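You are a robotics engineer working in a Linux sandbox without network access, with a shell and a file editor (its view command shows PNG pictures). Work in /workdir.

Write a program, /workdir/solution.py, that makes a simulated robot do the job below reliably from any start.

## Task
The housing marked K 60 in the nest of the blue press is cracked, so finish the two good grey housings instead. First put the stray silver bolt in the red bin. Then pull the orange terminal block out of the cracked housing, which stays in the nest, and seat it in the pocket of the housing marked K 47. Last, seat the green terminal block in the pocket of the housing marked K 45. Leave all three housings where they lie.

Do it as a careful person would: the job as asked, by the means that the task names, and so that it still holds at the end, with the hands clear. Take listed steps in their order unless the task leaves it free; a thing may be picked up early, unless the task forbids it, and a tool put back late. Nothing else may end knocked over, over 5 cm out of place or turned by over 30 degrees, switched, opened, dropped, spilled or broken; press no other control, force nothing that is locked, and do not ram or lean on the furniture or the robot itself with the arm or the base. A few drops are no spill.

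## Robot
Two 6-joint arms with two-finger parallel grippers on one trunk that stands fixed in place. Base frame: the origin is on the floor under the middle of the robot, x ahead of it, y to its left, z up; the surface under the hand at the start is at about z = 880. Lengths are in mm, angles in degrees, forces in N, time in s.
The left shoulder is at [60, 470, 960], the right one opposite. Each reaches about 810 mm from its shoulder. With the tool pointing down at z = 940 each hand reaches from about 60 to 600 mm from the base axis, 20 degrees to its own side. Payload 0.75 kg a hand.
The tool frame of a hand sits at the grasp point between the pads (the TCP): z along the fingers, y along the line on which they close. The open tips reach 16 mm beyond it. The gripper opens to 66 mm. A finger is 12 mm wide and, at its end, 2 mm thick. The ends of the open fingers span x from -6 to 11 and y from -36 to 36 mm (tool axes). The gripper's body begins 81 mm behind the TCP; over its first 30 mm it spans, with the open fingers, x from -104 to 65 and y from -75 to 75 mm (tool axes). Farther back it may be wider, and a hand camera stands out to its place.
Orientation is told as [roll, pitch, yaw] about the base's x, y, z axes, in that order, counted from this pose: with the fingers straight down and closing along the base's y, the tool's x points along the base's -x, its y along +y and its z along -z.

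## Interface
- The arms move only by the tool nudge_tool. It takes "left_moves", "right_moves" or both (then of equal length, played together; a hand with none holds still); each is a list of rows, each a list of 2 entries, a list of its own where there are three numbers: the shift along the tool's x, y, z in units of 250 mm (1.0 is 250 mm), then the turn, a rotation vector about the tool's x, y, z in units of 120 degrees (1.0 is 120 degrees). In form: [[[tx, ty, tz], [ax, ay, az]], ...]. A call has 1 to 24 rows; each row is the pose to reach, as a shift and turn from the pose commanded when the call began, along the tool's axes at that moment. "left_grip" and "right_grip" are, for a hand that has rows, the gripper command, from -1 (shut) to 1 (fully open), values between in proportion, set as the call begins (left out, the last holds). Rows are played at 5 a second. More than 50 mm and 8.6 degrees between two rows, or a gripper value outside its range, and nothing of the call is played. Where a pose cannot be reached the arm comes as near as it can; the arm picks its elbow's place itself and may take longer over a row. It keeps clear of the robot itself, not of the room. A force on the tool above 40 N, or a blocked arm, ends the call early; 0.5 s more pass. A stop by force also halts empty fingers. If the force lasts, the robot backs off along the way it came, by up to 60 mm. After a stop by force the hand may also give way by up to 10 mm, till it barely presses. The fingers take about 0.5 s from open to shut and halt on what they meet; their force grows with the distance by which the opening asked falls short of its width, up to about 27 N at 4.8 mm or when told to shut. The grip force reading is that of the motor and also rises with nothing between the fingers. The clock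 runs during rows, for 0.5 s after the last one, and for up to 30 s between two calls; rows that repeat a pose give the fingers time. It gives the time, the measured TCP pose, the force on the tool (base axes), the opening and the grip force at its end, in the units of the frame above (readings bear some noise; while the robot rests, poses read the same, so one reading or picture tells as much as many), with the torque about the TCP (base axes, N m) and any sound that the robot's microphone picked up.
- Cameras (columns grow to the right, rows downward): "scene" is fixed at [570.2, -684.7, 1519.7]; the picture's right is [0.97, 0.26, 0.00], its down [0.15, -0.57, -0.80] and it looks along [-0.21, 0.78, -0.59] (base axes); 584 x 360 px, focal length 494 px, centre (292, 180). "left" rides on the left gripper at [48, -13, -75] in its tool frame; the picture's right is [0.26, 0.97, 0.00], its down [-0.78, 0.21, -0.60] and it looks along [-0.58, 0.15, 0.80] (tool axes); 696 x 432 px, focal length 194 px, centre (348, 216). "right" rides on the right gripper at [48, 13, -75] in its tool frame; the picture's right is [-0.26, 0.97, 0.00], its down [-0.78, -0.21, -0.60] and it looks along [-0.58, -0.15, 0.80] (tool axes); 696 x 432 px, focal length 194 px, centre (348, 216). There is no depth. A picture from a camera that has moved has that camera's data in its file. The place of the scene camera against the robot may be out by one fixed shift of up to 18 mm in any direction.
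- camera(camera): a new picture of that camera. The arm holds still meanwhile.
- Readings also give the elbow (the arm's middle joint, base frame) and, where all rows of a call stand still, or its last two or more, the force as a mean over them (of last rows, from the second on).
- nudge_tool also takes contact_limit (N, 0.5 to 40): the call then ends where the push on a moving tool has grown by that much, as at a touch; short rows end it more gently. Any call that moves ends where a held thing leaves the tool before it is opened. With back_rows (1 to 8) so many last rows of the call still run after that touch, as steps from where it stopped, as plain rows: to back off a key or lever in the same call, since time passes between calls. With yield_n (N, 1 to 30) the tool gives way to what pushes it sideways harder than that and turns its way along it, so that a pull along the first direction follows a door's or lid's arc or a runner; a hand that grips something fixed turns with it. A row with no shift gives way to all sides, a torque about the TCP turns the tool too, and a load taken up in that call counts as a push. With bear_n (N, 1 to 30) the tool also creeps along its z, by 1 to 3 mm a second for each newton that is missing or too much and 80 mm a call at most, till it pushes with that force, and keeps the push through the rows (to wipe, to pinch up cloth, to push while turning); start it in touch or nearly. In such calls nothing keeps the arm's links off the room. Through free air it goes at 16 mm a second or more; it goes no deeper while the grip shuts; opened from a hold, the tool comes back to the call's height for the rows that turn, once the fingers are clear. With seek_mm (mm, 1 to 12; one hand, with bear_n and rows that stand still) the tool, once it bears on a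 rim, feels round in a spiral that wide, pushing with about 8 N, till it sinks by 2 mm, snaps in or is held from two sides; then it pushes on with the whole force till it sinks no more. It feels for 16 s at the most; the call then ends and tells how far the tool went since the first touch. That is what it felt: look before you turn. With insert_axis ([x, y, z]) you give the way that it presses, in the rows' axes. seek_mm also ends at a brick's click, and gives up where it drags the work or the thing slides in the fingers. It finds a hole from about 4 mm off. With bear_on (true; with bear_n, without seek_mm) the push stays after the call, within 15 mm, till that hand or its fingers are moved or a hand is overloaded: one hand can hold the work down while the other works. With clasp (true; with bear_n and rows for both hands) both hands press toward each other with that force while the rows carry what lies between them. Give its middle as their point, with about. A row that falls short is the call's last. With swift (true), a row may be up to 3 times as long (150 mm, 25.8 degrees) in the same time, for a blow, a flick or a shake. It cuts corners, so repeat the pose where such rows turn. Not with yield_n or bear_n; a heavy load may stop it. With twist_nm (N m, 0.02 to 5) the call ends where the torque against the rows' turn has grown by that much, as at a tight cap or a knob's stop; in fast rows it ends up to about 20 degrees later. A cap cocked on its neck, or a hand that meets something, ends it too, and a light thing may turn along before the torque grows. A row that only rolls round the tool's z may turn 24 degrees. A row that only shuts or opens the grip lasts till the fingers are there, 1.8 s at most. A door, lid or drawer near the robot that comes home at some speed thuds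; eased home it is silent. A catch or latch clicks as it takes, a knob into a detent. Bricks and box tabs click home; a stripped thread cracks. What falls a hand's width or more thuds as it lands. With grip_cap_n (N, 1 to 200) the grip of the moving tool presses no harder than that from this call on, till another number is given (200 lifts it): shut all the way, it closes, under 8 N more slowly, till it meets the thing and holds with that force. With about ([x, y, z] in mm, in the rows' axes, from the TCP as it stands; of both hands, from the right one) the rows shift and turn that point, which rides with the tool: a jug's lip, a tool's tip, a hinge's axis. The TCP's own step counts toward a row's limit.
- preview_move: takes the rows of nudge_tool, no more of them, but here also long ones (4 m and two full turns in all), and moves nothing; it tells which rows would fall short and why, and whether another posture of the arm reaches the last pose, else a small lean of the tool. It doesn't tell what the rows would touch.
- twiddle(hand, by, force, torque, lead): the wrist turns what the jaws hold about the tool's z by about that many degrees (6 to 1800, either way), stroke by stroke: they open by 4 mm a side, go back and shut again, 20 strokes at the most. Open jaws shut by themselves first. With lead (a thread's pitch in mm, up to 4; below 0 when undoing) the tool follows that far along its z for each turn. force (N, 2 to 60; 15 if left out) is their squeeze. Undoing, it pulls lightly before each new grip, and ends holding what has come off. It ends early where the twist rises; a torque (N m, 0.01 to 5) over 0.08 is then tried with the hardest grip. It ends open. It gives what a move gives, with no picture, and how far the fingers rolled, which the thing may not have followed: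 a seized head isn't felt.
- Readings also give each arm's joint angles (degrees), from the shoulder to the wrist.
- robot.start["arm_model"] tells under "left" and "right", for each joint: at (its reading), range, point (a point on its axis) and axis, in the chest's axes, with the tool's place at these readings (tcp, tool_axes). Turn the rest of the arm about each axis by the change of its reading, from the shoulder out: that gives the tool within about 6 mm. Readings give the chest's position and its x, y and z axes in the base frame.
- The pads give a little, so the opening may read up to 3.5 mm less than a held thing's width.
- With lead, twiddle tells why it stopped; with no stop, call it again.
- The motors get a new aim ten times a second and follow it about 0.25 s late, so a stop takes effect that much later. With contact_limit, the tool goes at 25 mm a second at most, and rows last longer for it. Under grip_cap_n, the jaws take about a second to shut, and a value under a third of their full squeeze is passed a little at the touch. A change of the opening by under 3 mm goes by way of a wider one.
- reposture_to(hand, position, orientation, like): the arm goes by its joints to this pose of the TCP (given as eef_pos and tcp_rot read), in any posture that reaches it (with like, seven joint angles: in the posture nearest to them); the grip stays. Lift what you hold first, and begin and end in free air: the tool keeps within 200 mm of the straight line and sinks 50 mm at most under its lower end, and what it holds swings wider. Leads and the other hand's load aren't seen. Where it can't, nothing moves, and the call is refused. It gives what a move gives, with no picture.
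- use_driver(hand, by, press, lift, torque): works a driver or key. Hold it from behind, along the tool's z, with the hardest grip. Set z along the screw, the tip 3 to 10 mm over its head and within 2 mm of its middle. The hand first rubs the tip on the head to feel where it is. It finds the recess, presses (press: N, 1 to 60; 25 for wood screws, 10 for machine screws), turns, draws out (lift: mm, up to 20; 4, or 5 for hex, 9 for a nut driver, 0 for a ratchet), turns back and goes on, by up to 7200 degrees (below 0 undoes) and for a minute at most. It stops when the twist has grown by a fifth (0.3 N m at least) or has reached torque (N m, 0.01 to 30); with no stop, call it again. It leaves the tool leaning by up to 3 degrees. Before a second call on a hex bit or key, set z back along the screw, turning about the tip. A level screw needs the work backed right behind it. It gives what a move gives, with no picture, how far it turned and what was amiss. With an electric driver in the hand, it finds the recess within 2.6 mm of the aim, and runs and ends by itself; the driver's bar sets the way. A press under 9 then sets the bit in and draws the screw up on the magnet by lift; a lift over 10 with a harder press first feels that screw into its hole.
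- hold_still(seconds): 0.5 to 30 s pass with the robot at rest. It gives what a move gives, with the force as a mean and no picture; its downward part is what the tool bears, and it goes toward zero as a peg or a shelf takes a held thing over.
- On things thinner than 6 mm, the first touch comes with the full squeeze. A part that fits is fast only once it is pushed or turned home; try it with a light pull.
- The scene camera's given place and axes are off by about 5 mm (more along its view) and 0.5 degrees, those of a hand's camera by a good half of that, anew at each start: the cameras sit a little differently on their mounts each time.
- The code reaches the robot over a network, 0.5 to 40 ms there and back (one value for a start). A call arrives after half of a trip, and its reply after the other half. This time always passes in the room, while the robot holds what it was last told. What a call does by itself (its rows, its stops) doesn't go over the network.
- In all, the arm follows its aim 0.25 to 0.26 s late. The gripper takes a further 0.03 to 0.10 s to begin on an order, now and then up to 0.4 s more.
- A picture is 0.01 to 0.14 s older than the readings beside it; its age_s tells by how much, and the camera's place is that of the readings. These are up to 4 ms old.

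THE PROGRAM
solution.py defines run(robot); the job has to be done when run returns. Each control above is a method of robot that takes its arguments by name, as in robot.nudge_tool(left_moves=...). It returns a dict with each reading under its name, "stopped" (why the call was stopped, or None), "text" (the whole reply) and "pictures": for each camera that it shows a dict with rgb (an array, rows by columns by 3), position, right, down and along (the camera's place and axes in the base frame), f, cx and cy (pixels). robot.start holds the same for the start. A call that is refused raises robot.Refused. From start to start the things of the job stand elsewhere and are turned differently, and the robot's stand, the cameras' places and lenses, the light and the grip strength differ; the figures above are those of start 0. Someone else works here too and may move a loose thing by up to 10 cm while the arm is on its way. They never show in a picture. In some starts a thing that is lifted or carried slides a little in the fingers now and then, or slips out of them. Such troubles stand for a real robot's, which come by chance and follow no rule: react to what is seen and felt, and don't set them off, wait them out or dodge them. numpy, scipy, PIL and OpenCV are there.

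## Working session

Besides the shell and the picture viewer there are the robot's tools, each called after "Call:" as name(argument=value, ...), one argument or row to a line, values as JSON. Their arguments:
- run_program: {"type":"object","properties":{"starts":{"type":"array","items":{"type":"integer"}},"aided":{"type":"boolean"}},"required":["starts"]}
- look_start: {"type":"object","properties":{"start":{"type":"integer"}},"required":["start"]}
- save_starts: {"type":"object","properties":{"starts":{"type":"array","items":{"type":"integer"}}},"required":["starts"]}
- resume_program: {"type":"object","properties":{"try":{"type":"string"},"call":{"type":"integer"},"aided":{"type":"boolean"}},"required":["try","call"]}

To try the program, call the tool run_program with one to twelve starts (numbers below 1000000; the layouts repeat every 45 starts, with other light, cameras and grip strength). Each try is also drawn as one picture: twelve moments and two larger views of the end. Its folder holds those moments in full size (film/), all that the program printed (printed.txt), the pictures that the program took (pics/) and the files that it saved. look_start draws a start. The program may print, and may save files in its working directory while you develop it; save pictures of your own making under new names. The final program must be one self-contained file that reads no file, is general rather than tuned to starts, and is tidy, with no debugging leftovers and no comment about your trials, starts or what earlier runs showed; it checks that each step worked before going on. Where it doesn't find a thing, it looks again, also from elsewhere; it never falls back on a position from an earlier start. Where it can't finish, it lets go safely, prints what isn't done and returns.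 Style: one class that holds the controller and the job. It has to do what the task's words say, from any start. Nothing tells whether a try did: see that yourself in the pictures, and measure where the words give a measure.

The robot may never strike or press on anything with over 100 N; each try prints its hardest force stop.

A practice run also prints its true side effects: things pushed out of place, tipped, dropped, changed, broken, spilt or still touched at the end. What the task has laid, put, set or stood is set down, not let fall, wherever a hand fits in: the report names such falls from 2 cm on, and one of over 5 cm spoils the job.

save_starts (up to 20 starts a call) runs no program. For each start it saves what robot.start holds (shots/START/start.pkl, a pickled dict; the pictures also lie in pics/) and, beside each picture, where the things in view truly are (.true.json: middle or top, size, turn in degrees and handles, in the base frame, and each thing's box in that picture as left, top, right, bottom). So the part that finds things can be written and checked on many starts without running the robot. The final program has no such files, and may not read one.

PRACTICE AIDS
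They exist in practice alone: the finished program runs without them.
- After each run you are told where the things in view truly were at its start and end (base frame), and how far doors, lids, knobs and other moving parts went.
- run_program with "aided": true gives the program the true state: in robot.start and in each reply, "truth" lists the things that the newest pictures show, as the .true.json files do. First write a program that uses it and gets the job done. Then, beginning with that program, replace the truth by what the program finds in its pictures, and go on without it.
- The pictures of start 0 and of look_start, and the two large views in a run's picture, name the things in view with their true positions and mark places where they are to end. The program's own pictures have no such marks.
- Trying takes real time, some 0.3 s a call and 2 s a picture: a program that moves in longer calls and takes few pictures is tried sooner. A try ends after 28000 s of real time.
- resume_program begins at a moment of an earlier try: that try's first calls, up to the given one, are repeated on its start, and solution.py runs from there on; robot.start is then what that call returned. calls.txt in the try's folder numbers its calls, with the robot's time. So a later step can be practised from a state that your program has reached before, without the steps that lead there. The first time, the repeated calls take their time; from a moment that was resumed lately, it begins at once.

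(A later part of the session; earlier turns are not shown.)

```bash
cd /workdir; cat dev/p2.py
```

```text
# ------------------------------------------------------------------------------------ vision

# Hue from, hue to, least saturation, and the direction of the colour in RGB.
COLOURS = {"red": (-14, 7, 0.38, (1, -0.5, -0.5)), "orange": (8, 23, 0.42, (1, -0.2, -0.8)),
           "green": (100, 150, 0.26, (-0.5, 1, -0.5)), "blue": (205, 232, 0.26, (-1, 0, 1))}


def make_view(picture, camera):
    """A picture, balanced so that the bench is an even grey, with its camera's pose."""
    rgb = picture["rgb"].astype(np.float32)
    pixels = rgb[::4, ::4].reshape(-1, 3)
    peak = pixels.max(axis=1)
    grey = pixels[(np.ptp(pixels, axis=1) < 0.2 * peak) & (peak > 100) & (peak < 252)]
    if len(grey) > 100:
        rgb *= 185 / np.median(grey, axis=0)
    hsv = cv2.cvtColor(cv2.GaussianBlur(rgb, (0, 0), 0.6), cv2.COLOR_RGB2HSV)
    return SimpleNamespace(rgb=rgb, hsv=hsv, camera=camera, f=picture["f"],
                           centre=np.array([picture["cx"], picture["cy"]]) - 0.5,
                           blind=np.zeros(rgb.shape[:2], bool))


def camera_pose(picture):
    axes = np.stack([picture["right"], picture["down"], picture["along"]], axis=1)
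    return pose(picture["position"], Rotation.from_matrix(axes).as_matrix())


def project(view, points):
    local = apply(inverse(view.camera), points)
    return view.f * local[..., :2] / np.maximum(local[..., 2:], 3.0) + view.centre


def on_plane(view, pixel, z):
    """Where a pixel's ray meets the level plane z; far away for a ray that does not sink."""
    ray = view.camera[:3, :3] @ np.r_[(pixel - view.centre) / view.f, 1]
    return view.camera[:3, 3] + ray * (z - view.camera[2, 3]) / min(ray[2], -1e-3)


def in_sight(view, pixels, margin=3):
    height, width = view.blind.shape
    u, v = np.round(pixels[..., 0]).astype(int), np.round(pixels[..., 1]).astype(int)
    inside = (u >= margin) & (u < width - margin) & (v >= margin) & (v < height - margin)
    return inside & ~view.blind[np.clip(v, 0, height - 1), np.clip(u, 0, width - 1)]


def sample(image, pixels, interpolation=cv2.INTER_LINEAR):
    pixels = np.clip(pixels, -10, 4000).astype(np.float32)
    return cv2.remap(image, pixels[..., 0], pixels[..., 1], interpolation,
                     borderMode=cv2.BORDER_REPLICATE)


def silhouette(view, solids, grow=0):
    """The pixels covered by convex solids, each given by its corners."""
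    mask = np.zeros(view.blind.shape, np.uint8)
    for points in solids:
        depth = apply(inverse(view.camera), points)[:, 2] - 3.0
        ahead = depth > 0
        if ahead.any():
            cuts = [a + (b - a) * da / (da - db) for a, da in zip(points[ahead], depth[ahead])
                    for b, db in zip(points[~ahead], depth[~ahead])]
            pixels = project(view, np.vstack([points[ahead]] + cuts))
            cv2.fillConvexPoly(mask, cv2.convexHull(np.round(pixels * 4).astype(np.int32)), 1, shift=2)
    if grow:
        mask = cv2.dilate(mask, np.ones((2 * grow + 1,) * 2, np.uint8))
    return mask > 0


def hiding(view, mask):
    return SimpleNamespace(**{**vars(view), "blind": mask})


def finger_solids(tool, opening):
    sections = [[corners((x0, opening / 2 + y0, z), (x1, opening / 2 + y1, z))[::2] * (1, side, 1)
                 for z, x0, x1, y0, y1 in FINGER] for side in (1, -1)]
    return [apply(tool, np.vstack(pair)) for finger in sections for pair in zip(finger, finger[1:])]


def colour_mask(view, colour):
    low, high, saturation, _ = COLOURS[colour]
    return (((view.hsv[..., 0] - low) % 360 < high - low) & (view.hsv[..., 1] > saturation)
            & (view.hsv[..., 1] * view.hsv[..., 2] > 13))


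def coloured(view):
    """The pixels of all larger things that are not grey."""
    mask = cv2.morphologyEx(np.uint8(view.hsv[..., 1] > 0.24), cv2.MORPH_OPEN, np.ones((9, 9), np.uint8))
    return cv2.dilate(mask, np.ones((5, 5), np.uint8)) > 0


def colour_blobs(view, colour, z):
    """Patches of a colour, largest first, with their place and width if they lie at height z."""
    mask = (colour_mask(view, colour) & ~view.blind).astype(np.uint8)
    mask = cv2.morphologyEx(mask, cv2.MORPH_CLOSE, np.ones((3, 3), np.uint8))
    mask = cv2.morphologyEx(mask, cv2.MORPH_OPEN, np.ones((3, 3), np.uint8))
    _, labels, stats, middles = cv2.connectedComponentsWithStats(mask)
    blobs = []
    for i in 1 + np.argsort(-stats[1:, cv2.CC_STAT_AREA])[:12]:
        area = stats[i, cv2.CC_STAT_AREA]
        place = on_plane(view, middles[i], z)
        local = apply(inverse(view.camera), place)
        if area >= 16 and local[2] > 0:
            width = np.sqrt(area * unit(local)[2]) * local[2] / view.f
            blobs.append(SimpleNamespace(mask=labels == i, pixel=middles[i], place=place, width=width))
    return blobs


def visible_edges(view, frame, edges):
    """The edge samples that face the camera, their pixels and their normals in the picture."""
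    toward_eye = apply(inverse(frame), view.camera[:3, 3]) - edges[:, :3]
    front = np.sum(toward_eye * edges[:, 6:9], axis=1) > 0
    shown = front != (np.sum(toward_eye * edges[:, 9:12], axis=1) > 0)
    shown &= (edges[:, 12] != DARK) | (np.sum(unit(toward_eye) * edges[:, 6:9], axis=1) > 0.2)
    at_rim = edges[:, :2] - toward_eye[:, :2] * edges[:, 2:3] / np.maximum(toward_eye[:, 2:], 1)
    shown &= (edges[:, 12] != GOLD) | np.all(np.abs(at_rim) < (17.5, 12.5), axis=1)
    pixels = project(view, apply(frame, edges[:, :3]))
    shown &= in_sight(view, pixels)
    edges, pixels = edges[shown], pixels[shown]
    forward = edges[:, 3:6] * np.where(front[shown], 0.1, -0.1)[:, None]
    along = unit(project(view, apply(frame, edges[:, :3] + forward)) - pixels)
    return edges, pixels, along[:, ::-1] * (-1, 1)


def edge_strength(slope, kind, tint, fine=False):
    """How well changes of RGB across edge samples agree with what their kinds lead to expect."""
    contrast, fading = np.linalg.norm(slope, axis=2) / np.sqrt(3), -slope @ np.float32(tint)
    return np.select([kind == DARK, kind == ANY, kind == GOLD],
                     [slope @ np.full(3, 1 / 3, np.float32), contrast, slope @ np.float32((-1, 0, 0.5))],
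                     contrast * (fading > 1) if fine else fading)


def slide_onto_edges(view, frames, edges, reach, tint=(0, 0, 0)):
    """Slides rough poses by up to reach mm across the line of sight; gives the one that fits best."""
    best, best_score = frames[0], 0.0
    for frame in frames:
        shown, pixels, normals = visible_edges(view, frame, edges)
        if len(shown) < 8:
            continue
        per_pixel = max(apply(inverse(view.camera), frame[:3, 3])[2], 30) / view.f
        ticks = np.linspace(-1, 1, 21) * reach / per_pixel
        slides = np.array(list(product(ticks, ticks)))
        places, across = pixels[:, None] + slides, normals[:, None] * max(1.2, 0.7 * (ticks[1] - ticks[0]))
        strength = edge_strength(sample(view.rgb, places + across) - sample(view.rgb, places - across),
                                 shown[:, 12:], tint)
        scores = np.sum(strength / (np.abs(strength) + 15), axis=0)
        if scores.max() > best_score:
            best_score = scores.max()
            best = shifted(frame, view.camera[:3, :2] @ slides[scores.argmax()] * per_pixel)
    return best


def find_edges(view, frame, edges, reach, tint):
    """Looks for each visible edge sample within reach pixels of where the pose puts it."""
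    edges, pixels, normals = visible_edges(view, frame, edges)
    if len(edges) < 8:
        return None
    step = 0.25 if reach < 5 else 0.75
    offsets = np.arange(-reach - 1, reach + 1.01, step)
    line, along = pixels[:, None] + normals[:, None] * offsets[:, None], normals[:, None, ::-1] * (1, -1)
    profile = sum(sample(view.rgb, line + k * along, cv2.INTER_CUBIC) for k in (-1, 0, 1)) / 3
    span = round(0.75 / step)
    slope, offsets = profile[:, 2 * span:] - profile[:, :-2 * span], offsets[span:-span]
    strength = edge_strength(slope, edges[:, 12:], tint, fine=reach < 2.5)
    rows = np.arange(len(edges))
    best = 1 + np.argmax((strength * np.exp(-0.5 * (offsets / reach) ** 2))[:, 1:-1], axis=1)
    before, peak, after = (strength[rows, best + k] for k in (-1, 0, 1))
    offset = offsets[best] + step * np.clip((before - after) / (2 * (before + after) - 4 * peak - 1e-6), -1, 1)
    offset += 0.19 * np.clip(slope[rows, best].mean(axis=1) / 25, -1, 1)  # light bleeds into dark
    found = (peak > 4) & (peak >= before) & (peak >= after)
    return SimpleNamespace(points=edges[:, :3], pixels=pixels + normals * offset[:, None], normals=normals,
                           weights=found * np.clip(peak / 25, 0, 1), kinds=edges[:, 12])


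def fit_edges(view, frame, edges, reaches, slack, tint=(0, 0, 0), expected=None):
    """Fits a pose to a picture. slack: how far each of its six freedoms may stray from expected."""
    expected = frame if expected is None else expected
    stiffness = np.diag(1 / np.square(np.array(slack, float)))
    to_camera = inverse(view.camera)
    for reach in reaches:
        seen = find_edges(view, frame, edges, reach, tint)
        if seen is None:
            return SimpleNamespace(pose=frame, share=0.0, count=0, marks=0.0, doubt=np.full(6, 99.0))
        noise = 0.2 * reach
        for _ in range(4):
            world = apply(frame, seen.points)
            local = apply(to_camera, world)
            depth = np.maximum(local[:, 2:], 3.0)
            misses = np.sum((project(view, world) - seen.pixels) * seen.normals, axis=1)
            inward = -np.sum(seen.normals * local[:, :2] / depth, axis=1)
            by_shift = view.f / depth * np.c_[seen.normals, inward] @ to_camera[:3, :3]
            jacobian = np.c_[by_shift, np.radians(np.cross(world - frame[:3, 3], by_shift))]
            weights = seen.weights / (noise ** 2 + misses ** 2)
            normal = jacobian.T @ (weights[:, None] * jacobian) + stiffness
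            pull = jacobian.T @ (weights * misses) + stiffness @ twist_between(expected, frame)
            frame = nudged(frame, -np.linalg.solve(normal, pull))
    good = (seen.weights > 0) & (np.abs(misses) < 0.7)
    marks = seen.kinds == DARK
    return SimpleNamespace(pose=frame, share=good.mean(), count=int(good.sum()),
                           marks=np.sum((good * seen.weights)[marks]) - 0.3 * marks.sum(),
                           doubt=np.sqrt(np.diag(np.linalg.inv(normal))))


def overlap(view, mask, solids):
    drawn = silhouette(view, solids) & ~view.blind
    return np.count_nonzero(drawn & mask) / max(1, np.count_nonzero(drawn | mask))


def match_boxes(view, mask, boxes, guesses):
    """The level pose at which boxes best cover a mask, and how well they do."""
    def misfit(frame):
        return -overlap(view, mask, [apply(frame, corners(*box)) for box in boxes])

    def moved(frame, by):
        return nudged(frame, np.r_[by[:2], 0, 0, 0, by[2]])

    results = []
    for guess in sorted(guesses, key=misfit)[:3]:
        best = minimize(lambda by: misfit(moved(guess, by)), np.zeros(3), method="Nelder-Mead",
                        options={"initial_simplex": np.vstack([np.zeros(3), np.diag([20, 20, 10])]),
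                                 "xatol": 1.0, "fatol": 0.002, "maxfev": 120})
        results.append((moved(guess, best.x), -best.fun))
    return max(results, key=lambda result: result[1])


def on_bench(place):
    return 170 < place[0] < 780 and abs(place[1]) < 600


def find_press(view):
    """The pose of the housing in the nest, from the blue press and the orange block it holds."""
    blue = colour_mask(view, "blue") & ~view.blind
    results = []
    for blob in colour_blobs(view, "orange", BENCH + NEST_RIM_HEIGHT + 9):
        if on_bench(blob.place) and 10 < blob.width < 55:
            near = silhouette(view, [blob.place + corners((-190, -190, -60), (190, 190, 200))])
            guesses = [level(*blob.place[:2], BENCH + NEST_RIM_HEIGHT, yaw) for yaw in range(0, 360, 3)]
            scores = [overlap(view, blue & near, [apply(guess, corners(*box)) for box in PRESS_BLUE])
                      for guess in guesses]
            results.append((guesses[np.argmax(scores)], max(scores)))
    frame, score = max(results, key=lambda result: result[1], default=(None, 0))
    return frame if score > 0.3 else None


def find_bin(view):
    blobs = [b for b in colour_blobs(view, "red", BENCH + 40) if on_bench(b.place) and b.width > 90]
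    if not blobs:
        return None
    guesses = [level(*blobs[0].place[:2], BENCH, yaw) for yaw in range(0, 90, 15)]
    frame, score = match_boxes(view, blobs[0].mask, [BIN_BOX], guesses)
    return fit_bin(view, frame, (20, 20, 0.1, 0.1, 0.1, 10)).pose if score > 0.7 else None


def fit_bin(view, frame, slack):
    first = float(np.clip(25 * view.f / np.linalg.norm(frame[:3, 3] - view.camera[:3, 3]), 14, 40))
    fit = fit_edges(view, frame, BIN_EDGES, (first, 0.7 * first, 8, 5, 3, 3), slack, COLOURS["red"][3])
    fit.cover = overlap(view, colour_mask(view, "red") & ~view.blind, [apply(fit.pose, corners(*BIN_BOX))])
    return fit


def top_view(view, frame, low, high, scale):
    """The grey picture of a rectangle in a frame's xy plane (rows along y), and where it is seen."""
    x, y = np.meshgrid(np.arange(low[0], high[0], scale), np.arange(low[1], high[1], scale))
    pixels = project(view, apply(frame, np.dstack([x, y, 0 * x])))
    return sample(view.rgb, pixels).min(axis=2), in_sight(view, pixels)


def draw_strokes(canvas, strokes, origin, scale, width, shade):
    for stroke in strokes:
        points = np.round((np.array(stroke) - origin) / scale).astype(np.int32)
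        cv2.polylines(canvas, [points], False, shade, max(1, round(width / scale)))


def slopes(grey, valid):
    """The picture's gradients, with strong ones capped so that shapes count, not contrast."""
    grey = cv2.GaussianBlur(grey, (0, 0), 0.6)
    slope = np.dstack([cv2.Sobel(grey, cv2.CV_32F, 1, 0), cv2.Sobel(grey, cv2.CV_32F, 0, 1)]) / 8
    weight = cv2.erode(valid, np.ones((3, 3), np.uint8)) / (np.linalg.norm(slope, axis=2) + 20)
    return slope * weight[..., None]


@lru_cache
def housing_templates(scale, radius):
    """The slopes in a sketch of a housing's top, centred on the pocket, at each of 48 headings."""
    fine = 0.5
    sketch, mask = np.zeros((2, round(2 * radius / fine), round(2 * radius / fine)), np.float32)
    sketch[:] = 160
    cv2.fillPoly(mask, [np.int32((np.array(HOUSING_OUTLINE) * 0.97 + radius) / fine)], 1)
    draw_strokes(sketch, [[(0, 14), (0, 28)], [(0, 46), (0, 51)]], -radius, fine, 9, 88)
    cv2.fillPoly(sketch, [np.int32((np.array(POCKET) + radius) / fine)], 64)
    draw_strokes(sketch, [[(-6, 0), (6, 0)]], -radius, fine, 17, 83)
    draw_strokes(sketch, [[hole, hole] for hole in HOUSING_HOLES], -radius, fine, 6.8, 70)
    draw_strokes(sketch, LETTER_K + DIGITS["4"], -radius, fine, 1.6, 48)
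    draw_strokes(sketch, DIGITS["5"] + DIGITS["7"], -radius, fine, 1.6, 96)
    draw_strokes(sketch, [[(35, -11), (63, -11)]], -radius, fine, 4, 136)
    sketch = cv2.GaussianBlur(sketch, (0, 0), 1.3 / fine)
    size = round(2 * radius / scale)
    templates = []
    for yaw in np.arange(0, 360, 7.5):
        turn = spin((0, 0, yaw))[:2, :2] * fine / scale
        warp = np.c_[turn, radius / scale - turn @ np.full(2, radius / fine)]
        turned, inside = (cv2.warpAffine(layer, warp, (size, size)) for layer in (sketch, mask))
        templates.append((yaw, slopes(turned, inside), inside))
    return templates


def housing_guesses(view, low, high, count):
    """The likeliest poses of housings whose pockets lie in a rectangle of the bench."""
    scale, radius, z = 2.0, 96.0, BENCH + RIM_HEIGHT
    grey, seen = top_view(hiding(view, view.blind | coloured(view)), level(0, 0, z),
                          np.subtract(low, radius), np.add(high, radius), scale / 2)
    grey, seen = (cv2.resize(np.float32(layer), None, fx=0.5, fy=0.5, interpolation=cv2.INTER_AREA)
                  for layer in (grey, seen))
    seen = np.float32(seen > 0.99)
    slope = slopes(grey, seen)
    energy = np.sum(slope ** 2, axis=2)

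    def total(image, kernel):
        return cv2.matchTemplate(image, kernel, cv2.TM_CCORR)

    templates = housing_templates(scale, radius)
    scores = []
    for _, sketch, inside in templates:
        weight = np.sum(sketch ** 2, axis=2)
        spread = (total(energy, inside) + 6) * np.maximum(total(seen, weight), 0.7 * weight.sum())
        scores.append(total(slope, sketch) / np.sqrt(spread))
    best, heading = np.max(scores, axis=0), np.argmax(scores, axis=0)
    guesses = []
    while len(guesses) < count and best.max() > 0.28:
        row, column = np.unravel_index(best.argmax(), best.shape)
        guesses.append(level(low[0] + column * scale, low[1] + row * scale, z, templates[heading[row, column]][0]))
        cv2.circle(best, (int(column), int(row)), round(12 / scale), 0, -1)
    return guesses


def fit_housing(view, frame, edges=HOUSING_EDGES, tint=(0, 0, 0)):
    """The best fit from a rough pose, which is tried nearer and farther along the line of sight."""
    sight = unit(frame[:3, 3] - view.camera[:3, 3])
    fits = []
    for farther in (0, 9, -9):
        guesses = [nudged(frame, np.r_[farther * sight, 0, 0, yaw]) for yaw in (0, 4, -4)]
        guess = slide_onto_edges(view, guesses, edges, 11, tint)
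        fits.append(fit_edges(view, guess, edges, (4, 3, 3, 2, 2), (10, 10, 10, 3, 3, 5), tint))
    return max(fits, key=lambda fit: fit.marks + fit.count / 3)


def find_housings(view):
    """The poses of the loose housings that a view shows."""
    found = []
    for guess in housing_guesses(view, (220, -520), (700, 480), 8):
        fit = fit_housing(view, guess)
        frame = level(*on_plane(view, project(view, fit.pose[:3, 3]), BENCH + RIM_HEIGHT), yaw_of(fit.pose))
        if fit.marks > 45 and all(gap_between(frame, other)[0] > 40 for other in found):
            found.append(frame)
    return found


def read_label(view, frame):
    """'K 45' or 'K 47' by the last digit on a housing, or None where it cannot be told."""
    low, high, scale = np.array([57.3, -7.0]), (67.5, 7.5), 0.25
    grey, seen = top_view(view, frame @ level(0, 0, LABEL_HEIGHT), low - 0.75, np.add(high, 0.75), scale)
    scores = {}
    for digit in "57":
        sketch = np.ones(np.subtract(grey.shape, 6), np.float32)
        draw_strokes(sketch, DIGITS[digit], low, scale, 1.7, 0)
        scores[digit] = cv2.matchTemplate(grey, cv2.GaussianBlur(sketch, (0, 0), 2.5), cv2.TM_CCOEFF_NORMED).max()
    digit = max(scores, key=scores.get)
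    clear = seen.mean() > 0.9 and scores[digit] > max(0.55, min(scores.values()) + 0.15)
    return "K 4" + digit if clear else None


def resting_axes():
    """The block's axes as it lies on each of its six sides; the first is upright."""
    return [spin(turn) for turn in ((0, 0, 0), (90, 0, 0), (-90, 0, 0), (0, 90, 0), (0, -90, 0), (180, 0, 0))]


def fit_block(view, colour, frame, slack, reaches=(6, 4, 3, 2, 2), expected=None):
    """Fits a block's pose and rates it by its edges, its markings and the colour it covers."""
    fit = fit_edges(view, frame, BLOCK_EDGES, reaches, slack, COLOURS[colour][3], expected)
    solid = apply(fit.pose, BLOCK_CORNERS)
    near = silhouette(view, [solid], 8) & ~view.blind
    fit.cover = overlap(view, filled(colour_mask(view, colour) & near) & near, [solid])
    fit.score = fit.share + fit.cover + fit.marks / 60
    fit.sure = fit.share > 0.55 and fit.cover > 0.75
    return fit


def filled(mask):
    """The convex hull of a mask."""
    result = np.zeros(mask.shape, np.uint8)
    if mask.any():
        cv2.fillConvexPoly(result, cv2.convexHull(cv2.findNonZero(mask.astype(np.uint8))), 1)
    return result > 0


def cropped(view, mask, margin):
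    """The part of a view around a mask, and that part of the mask."""
    x, y, width, height = cv2.boundingRect(mask.astype(np.uint8))
    left, top = max(0, x - margin), max(0, y - margin)
    part = np.s_[top:y + height + margin, left:x + width + margin]
    return SimpleNamespace(rgb=view.rgb[part].copy(), hsv=view.hsv[part], blind=view.blind[part], f=view.f,
                           camera=view.camera, centre=view.centre - (left, top)), mask[part]


def match_block(view, colour, mask, guesses, slack):
    """The best fit to a patch of colour among rough poses, each first slid onto the patch."""
    view, mask = cropped(view, filled(mask) & ~view.blind, 45)
    patch = cv2.moments(mask.astype(np.uint8))
    tried = []
    for frame in guesses:
        for _ in range(3):
            drawn = cv2.moments((silhouette(view, [apply(frame, BLOCK_CORNERS)]) & ~view.blind).astype(np.uint8))
            if drawn["m00"] > 0:
                slide = [patch[m] / patch["m00"] - drawn[m] / drawn["m00"] for m in ("m10", "m01")]
                local = apply(inverse(view.camera), frame[:3, 3])
                farther = np.clip(np.sqrt(drawn["m00"] / patch["m00"]) - 1, -3 / local[2], 3 / local[2])
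                frame = shifted(frame, view.camera[:3, :3] @ (np.r_[slide, 0] * local[2] / view.f + farther * local))
        tried.append((overlap(view, mask, [apply(frame, BLOCK_CORNERS)]), frame))
    tried.sort(key=lambda result: -result[0])
    fits = [fit_block(view, colour, frame, slack) for _, frame in tried[:max(4, len(tried) // 2)]]
    return max(fits, key=lambda fit: fit.score)




def find_block(view, colour, blob):
    """The best fit of a block to a patch of its colour, whichever side it lies on."""
    fits = []
    for top in resting_axes():
        guesses = [level(*blob.place, yaw) @ pose(axes=top) for yaw in range(0, 360, 20)]
        fits.append(match_block(view, colour, blob.mask, guesses, (10, 10, 10, 4, 4, 20)))
    return max(fits, key=lambda fit: fit.score)


def block_place(view, colour):
    """Roughly where a block of a colour lies on the bench, or None."""
    blobs = [blob for blob in colour_blobs(view, colour, BENCH + 14) if on_bench(blob.place) and 12 < blob.width < 55]
    return blobs[0].place if blobs else None


def bolt_axes(lies):
    """The directions of bolts, each given as x, y, z of its thread's middle, heading and rise."""
    heading, rise = np.radians(lies[..., 3]), np.radians(lies[..., 4])
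    return np.stack([np.cos(heading) * np.cos(rise), np.sin(heading) * np.cos(rise), np.sin(rise)], axis=-1)


def bolt_pose(lie):
    return pose(lie[:3], spin((0, 0, lie[3])) @ spin((0, -lie[4], 0)))


def bolt_lie(frame):
    return np.r_[frame[:3, 3], yaw_of(frame), 90 - angle_between(frame[:3, 0], UP)]


def glint(view, lies):
    """How much each lie looks like a thread: a bright, speckled ridge of the right length."""
    axes = bolt_axes(lies)
    across = unit(np.cross(axes, lies[:, :3] - view.camera[:3, 3]))
    steps = np.array(list(product(np.arange(-39, 40, 2), (-4.7, -1, 1, 4.7))), float)
    pixels = project(view, lies[:, None, :3] + steps @ np.stack([axes, across], axis=1))
    shade = np.log(sample(view.rgb, pixels).min(axis=2) + 30).reshape(len(lies), 10, 4, 4)
    seen = in_sight(view, pixels).reshape(shade.shape)[..., 1:3].all(axis=(2, 3))
    middle, flanks = shade[..., 1:3].mean(axis=(2, 3)), shade[..., ::3].mean(axis=2)
    ridge = np.tanh((middle - 0.7 * flanks.max(axis=2) - 0.3 * flanks.min(axis=2)) / 0.4) * seen
    speckle = np.tanh(np.abs(np.diff(shade[..., 1:3], axis=2)).mean(axis=(2, 3)) / 0.03)
    thread = (ridge * speckle)[:, 2:8]
    beyond = np.maximum(ridge[:, [0, 1, 8, 9]], 0).mean(axis=1)
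    return (thread.mean(axis=1) + np.sort(thread, axis=1)[:, 1]) / 2 - 0.6 * beyond


def refine_bolt(views, lie, spread):
    """The lie near a rough one that glints most in all views, and its mean glint."""
    def rating(lies):
        resting = BENCH + 8 + 28 * np.abs(bolt_axes(lies)[:, 2])
        return (np.mean([glint(view, lies) for view in views], axis=0)
                - 0.04 * np.tanh(np.abs(lies[:, 2] - resting) / 10)
                - 0.002 * np.sum(((lies - lie) / spread) ** 2, axis=1))

    chance, best, scatter = np.random.default_rng(0), lie, np.diag(np.square(spread))
    for _ in range(9):
        lies = chance.multivariate_normal(best, scatter, 250)
        elite = lies[np.argsort(-rating(lies))[:20]]
        best, scatter = elite.mean(axis=0), 1.5 * np.cov(elite.T)
    return best, np.mean([glint(view, best[None])[0] for view in views])


def find_bolt(views):
    """The lie that looks most like the bolt in several views of one place, and its glint."""
    guesses = []
    for view in views:
        shade = np.log(cv2.GaussianBlur(view.rgb.min(axis=2), (0, 0), 1.2) + 30)
        bright = cv2.morphologyEx(shade, cv2.MORPH_TOPHAT, np.ones((13, 13), np.uint8)) * ~view.blind
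        peaks = np.argwhere((bright > 0.1) & (bright == cv2.dilate(bright, np.ones((5, 5), np.uint8))))
        lies = np.array([np.r_[place, heading, rise] for pixel in peaks[:, ::-1]
                         for rise, height in ((0, 8), (25, 20))
                         for place in [on_plane(view, pixel, BENCH + height)]
                         if on_bench(place) and np.linalg.norm(place - view.camera[:3, 3]) < 330
                         for heading in range(0, 360 if rise else 180, 12)])[:30000]
        scores = glint(view, lies) if len(lies) else []
        for _ in range(min(3, len(lies))):
            guesses.append(refine_bolt([view], lies[scores.argmax()], (8, 8, 0.1, 6, 0.1))[0])
            scores[np.linalg.norm(lies[:, :2] - guesses[-1][:2], axis=1) < 25] = -1
    results = [refine_bolt(views, guess, (6, 6, 8, 10, 20)) for guess in guesses]
    return max(results, key=lambda result: result[1], default=(None, 0.0))
```

```bash
cd /workdir; cat dev/p3.py; cat dev/tracer.py; cat dev/build.sh; cat solution.py
```

```text
# -------------------------------------------------------------------------------------- arms

UPPER_ARM, FOREARM, HAND_LENGTH = 305.85, 300.0, 199.7
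FINGERS_DOWN = np.diag([-1.0, 1.0, -1.0])
FULL_OPENING = 66.0
# Joints: waist, shoulder (from upright), elbow, forearm roll, wrist bend, wrist roll.
JOINTS_LOW = np.array([-110, -60, 17, -150, 18, -168])
JOINTS_HIGH = np.array([110, 79, 150, 150, 118, 168])


def about(axis, angles):
    return spin(np.multiply.outer(angles, np.eye(3)["xyz".index(axis)]))


def arm_links(shoulder, joints):
    """The elbow, the wrist and the tool's pose; joints may be a whole stack of postures."""
    waist, lean, bend, roll, flex, twist = np.moveaxis(np.asarray(joints, float), -1, 0)
    forearm = about("z", waist) @ about("y", lean + bend)
    axes = forearm @ about("z", roll) @ about("y", flex) @ about("z", twist)
    elbow = shoulder + UPPER_ARM * (about("z", waist) @ about("y", lean))[..., 2]
    wrist = elbow + FOREARM * forearm[..., 2]
    return elbow, wrist, pose(wrist + HAND_LENGTH * axes[..., 2], axes)


def arm_joints(shoulder, tool):
    """The joints for a pose or a stack of poses, with the elbow up and the wrist bent forward."""
    x, y, z = np.moveaxis(tool[..., :3, 3] - HAND_LENGTH * tool[..., :3, 2] - shoulder, -1, 0)
    stretch = (x * x + y * y + z * z - UPPER_ARM ** 2 - FOREARM ** 2) / (2 * UPPER_ARM * FOREARM)
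    bend = np.arccos(np.clip(stretch, -1, 1))
    lean = np.arctan2(np.hypot(x, y), z) - np.arctan2(FOREARM * np.sin(bend), UPPER_ARM + FOREARM * np.cos(bend))
    waist, lean, bend = np.degrees([np.arctan2(y, x), lean, bend])
    hand = about("y", -lean - bend) @ about("z", -waist) @ tool[..., :3, :3]
    wrist = np.degrees([np.arctan2(hand[..., 1, 2], hand[..., 0, 2]), np.arccos(np.clip(hand[..., 2, 2], -1, 1)),
                        np.arctan2(hand[..., 2, 1], -hand[..., 2, 0])])
    return np.stack([waist, lean, bend, *wrist], axis=-1)


def joint_room(joints):
    return np.minimum(joints - JOINTS_LOW, JOINTS_HIGH - joints).min(axis=-1)


def swing_between(shoulder, start, end):
    """Poses between two others, as the joints turn evenly and the height changes evenly."""
    count = 2 + int(np.abs(np.diff(arm_joints(shoulder, np.array([start, end])), axis=0) * (3, 3, 2, 1.2, 1.2, 1.2)).max() / 8)
    tools = arm_links(shoulder, np.linspace(arm_joints(shoulder, start), arm_joints(shoulder, end), count))[2]
    tools[:, 2, 3] = np.linspace(start[2, 3], end[2, 3], count)
    return tools[1:-1]


def sparing_shoulder(shoulder, joints):
    """A short path done by the other joints alone, since the shoulder sticks the most."""
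    tools = arm_links(shoulder, joints[0] + np.vstack([np.zeros(6), 0.01 * np.eye(6)]))[2]
    effects = np.array([twist_between(tools[0], tool) for tool in tools[1:]]) * (1, 1, 1, 0.3, 0.3, 0.3)
    stand_in = np.insert(np.linalg.lstsq(np.delete(effects, 1, axis=0).T, effects[1], rcond=None)[0], 1, -1)
    return joints + np.outer(joints[:, 1] - joints[0, 1], stand_in)


def lattice(low, high, spacing):
    """Points on the edges of a box."""
    ticks = [np.linspace(a, b, 1 + int(np.ceil((b - a) / spacing))) for a, b in zip(low, high)]
    points = np.array(list(product(*ticks)))
    return points[np.sum((points == low) | (points == high), axis=1) >= 2]


def hand_points(hand, opening):
    """Points on the fingers, the gripper's body, the cameras and the line of sight, in the tool's frame."""
    sections = [[np.interp(z, FINGER[::-1, 0], column[::-1]) for column in FINGER.T] for z in range(16, -73, -8)]
    finger = np.array([(x, opening / 2 + y, z) for z, x0, x1, y0, y1 in sections
                       for x, y in ((x0, y0), (x0, y1), ((x0 + x1) / 2, y1), (x1, y1), (x1, y0))])
    side = 1 if hand == "right" else -1
    return np.vstack([finger, finger * (1, -1, 1), lattice((-22, -75, -112), (22, 75, -81), 16),
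                      lattice((45, 5, -94), (65, 25, -74), 10) * (1, side, 1),
                      lattice((-108, -23, -140), (-60, 23, -92), 24),
                      lattice((-30, -30, -215), (30, 30, -125), 30),
                      np.linspace((16, 4 * side, -25), (48, 13 * side, -75), 7)])


def box_distance(points, low, high):
    """How far points are from a box; negative inside it."""
    beyond = np.maximum(np.float32(low) - points, points - np.float32(high))
    x, y, z = np.moveaxis(beyond, -1, 0)
    deepest = np.maximum(np.maximum(x, y), z)
    return np.where(deepest < 0, deepest, np.sqrt(sum(np.maximum(k, 0) ** 2 for k in (x, y, z))))


def distance_from(points, frame, boxes):
    local = np.float32(apply(inverse(frame), points))
    return np.min([box_distance(local, *box) for box in boxes], axis=0)


# ------------------------------------------------------------------------------------ grasps

FINGERTIP = np.array([3.0, 0.0, 16.0])
SET_DOWN_TILTS = np.arange(-45, 56, 5)


def combinations(*choices):
    return np.array(list(product(*choices)), float).T


def pointing(tip, heading, tilt, lean=0.0):
    """The tool with its fingertips at a place. Tilt swings them toward the heading, the camera under them."""
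    return pose(tip, about("z", heading) @ about("x", lean) @ FINGERS_DOWN @ about("y", -tilt)) @ pose(-FINGERTIP)


def block_grasps(block, skews, depth):
    """Grips on a block from above, in its own frame. Skewed ones turn it as the fingers close."""
    top = max(resting_axes(), key=lambda axes: (block[:3, :3] @ axes.T)[2, 2])
    half = np.abs(top) @ BLOCK_HALF
    side, skew, tilt = combinations((0, 90, 180, 270), skews, np.arange(-55, 76, 5))
    tip = np.outer(half[2] - depth + 5 * np.abs(np.sin(np.radians(tilt))), UP)
    width = 2 * np.where(side % 180, half[0], half[1])
    return SimpleNamespace(poses=pose(axes=top.T) @ pointing(tip, side + skew, tilt),
                           openings=width + 14 + np.abs(skew) / 3, costs=(tilt / 50) ** 2 + np.abs(skew) / 8)


def bolt_grasps(bolt):
    """Grips across the bolt's thread, in its own frame."""
    along, flip, tilt, lean, opening = combinations((-14, -7, 0, 7, 14, 19, -19), (0, 180), range(-45, 46, 15),
                                                    (0, 12, -12, 24, -24), (20, 28))
    axis = apply(bolt, np.outer(along, (1, 0, 0)))
    lowest = BENCH + 2 + np.abs(np.sin(np.radians([lean, tilt])) * [opening / 2, 5 + 0 * opening]).sum(axis=0)
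    tip = np.c_[axis[:, :2], np.maximum(axis[:, 2] - 8, lowest)]
    shallow = np.maximum(tip[:, 2] - axis[:, 2] + 6, 0)
    return SimpleNamespace(poses=inverse(bolt) @ pointing(tip, yaw_of(bolt) + flip, tilt, lean), openings=opening,
                           costs=(along / 14) ** 2 + (tilt / 40) ** 2 + (lean / 20) ** 2 + (28 - opening) / 10
                           + shallow ** 2 / 2)


def bin_grasps(_):
    """Pinches on the bin's walls, in its own frame."""
    wall, along, flip, tilt = combinations((0, 90, 180, 270), range(-50, 51, 25), (0, 180), range(-45, 46, 15))
    tip = np.outer(along, (1, 0, 0)) + (0, 93, BIN_HEIGHT - 20)
    return SimpleNamespace(poses=pose(axes=about("z", wall)) @ pointing(tip, flip, tilt),
                           openings=np.full(len(wall), 40.0), costs=(along / 50) ** 2 + (tilt / 30) ** 2)


def set_down_costs(holds):
    """For blocks held so in the tool, how badly each of SET_DOWN_TILTS stands them upright."""
    upward = pointing((0, 0, 0), 0, SET_DOWN_TILTS)[:, 2, :3] @ holds[..., :3, :3]
    lean = np.degrees(np.arccos(np.clip(np.abs(upward).max(axis=-1), 0, 1)))
    quarter_turns = np.round(1 - upward[..., 2])
    return np.where(lean < 24, lean / 10 + (SET_DOWN_TILTS / 55) ** 4 + 10 * quarter_turns, np.inf)


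def lowered_onto(tools, load, height):
    """Tool poses, each moved up or down till the lowest point of its load is at a height."""
    return shifted(tools, np.outer(height - apply(tools, load)[..., 2].min(axis=1), UP))
"""Dev-only tracing of Job methods."""
import job,numpy as np,time,pickle,functools,traceback
from job import *
np.set_printoptions(suppress=True,linewidth=250,precision=1)
def fmt(x):
    if isinstance(x,np.ndarray):
        if x.shape==(4,4): return '<%.0f %.0f %.1f y%.0f t%.0f>'%(*x[:3,3],yaw_of(x),angle_between(x[:3,2],UP))
        return str(x) if x.size<9 else 'arr'
    if isinstance(x,(float,np.floating)): return '%.2f'%x
    if isinstance(x,SimpleNamespace): return '' if hasattr(x,'rgb') or hasattr(x,'poses') else '{'+' '.join(k+'='+fmt(v) for k,v in vars(x).items() if k not in('doubt','mask'))+'}'
    if isinstance(x,(tuple,list)): return '('+','.join(map(fmt,x[:6]))+')'
    return '' if callable(x) else str(x)
class Log:
    def __init__(s,r): s.r=r; s.start=r.start; s.Refused=r.Refused; s.log=[('start',{},r.start)]
    def __getattr__(s,n):
        def f(**kw):
            o=getattr(s.r,n)(**kw); s.log.append((n,kw,o))
            if n=='camera': o['snap']=pickle.dumps({k:v for k,v in vars(s.job).items() if k not in('robot','state')})
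            extra=[l for l in o['text'].split('\n') if not l.startswith(('left_','right_','chest','time_s','taken','left joints','right joints','stops so far'))]
            if extra: say('!!',n,[e[:230] for e in extra])
            return o
        return f
depth=0; R=None; out=None
def say(*a): print('%3d'%(len(R.log)-1) if R else '',' '*depth,*a,file=out,flush=True)
def wrap(owner,name,mode):
    f=getattr(owner,name)
    @functools.wraps(f)
    def g(*a,**k):
        global depth
        args=' '.join(filter(None,map(fmt,a[1:] if owner is Job else a)))
        if mode=='in': say('>',name,args,'t=%.0f'%a[0].state['time_s']); depth+=1
        try: o=f(*a,**k)
        except RuntimeError as e:
            if not hasattr(e,'told'): e.told=1; say('XX',name,e)
            raise
        finally:
            if mode=='in': depth-=1
        if mode=='out': say(name,args if owner is Job else '','->',fmt(o))
        if mode=='mv': J=a[0]; say(name,args,'err',twist_between(a[1],J.tool())[:3],'q',arm_joints(J.shoulder[J.hand],J.reading(J.hand)).round().astype(int),'bias',J.bias[J.hand][2:5])
        if mode=='see': J=a[0]; n={'see_nest':NEST,'see_bolt':'bolt','see_bin':'bin'}.get(name) or (a[2] if len(a)>2 else None); say(name,o,fmt(J.things[n]) if n else twist_between(np.eye(4),J.held.pose),LAST)
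        return o
    setattr(owner,name,g)
LAST=''
_fe=job.fit_edges
def fe(*a,**k):
    global LAST
    o=_fe(*a,**k); LAST='[%.2f %d %d]'%(o.share,o.count,o.marks); return o
job.fit_edges=fe
for n in 'survey bin_bolt pull_orange seat return_bin pick slide_bin set_down insert lay_down find_stray_bolt find_loose_block park release'.split(): wrap(Job,n,'in')
for n in 'best_grasp misfit is_seated name_housing make_room'.split(): wrap(Job,n,'out')
for n in 'move travel'.split(): wrap(Job,n,'mv')
for n in 'see_nest see_bolt see_bin see_block see_housing see_held_block'.split(): wrap(Job,n,'see')
for n in 'find_bolt find_block'.split(): wrap(job,n,'out')
def run(robot):
    global R,out
    out=open('trace.txt','w'); R=Log(robot); J=R.job=Job(R); t0=time.process_time()
    try: J.run()
    except Exception: traceback.print_exc(file=out); raise
    finally:
        say('cpu %.0f'%(time.process_time()-t0),getattr(J,'note','')); 
        for n,kw,o in R.log[1:]:
            for p in o.get('pictures',{}).values(): p['rgb']=cv2.imencode('.png',p['rgb'])[1]
        pickle.dump(R.log,open('log.pkl','wb'))
#!/bin/sh
cd /workdir/dev; cat p1.py p2.py $(ls p3.py p4.py 2>/dev/null) > job.py
import sys; sys.path.insert(0,'/workdir/dev')
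from tracer import run
```

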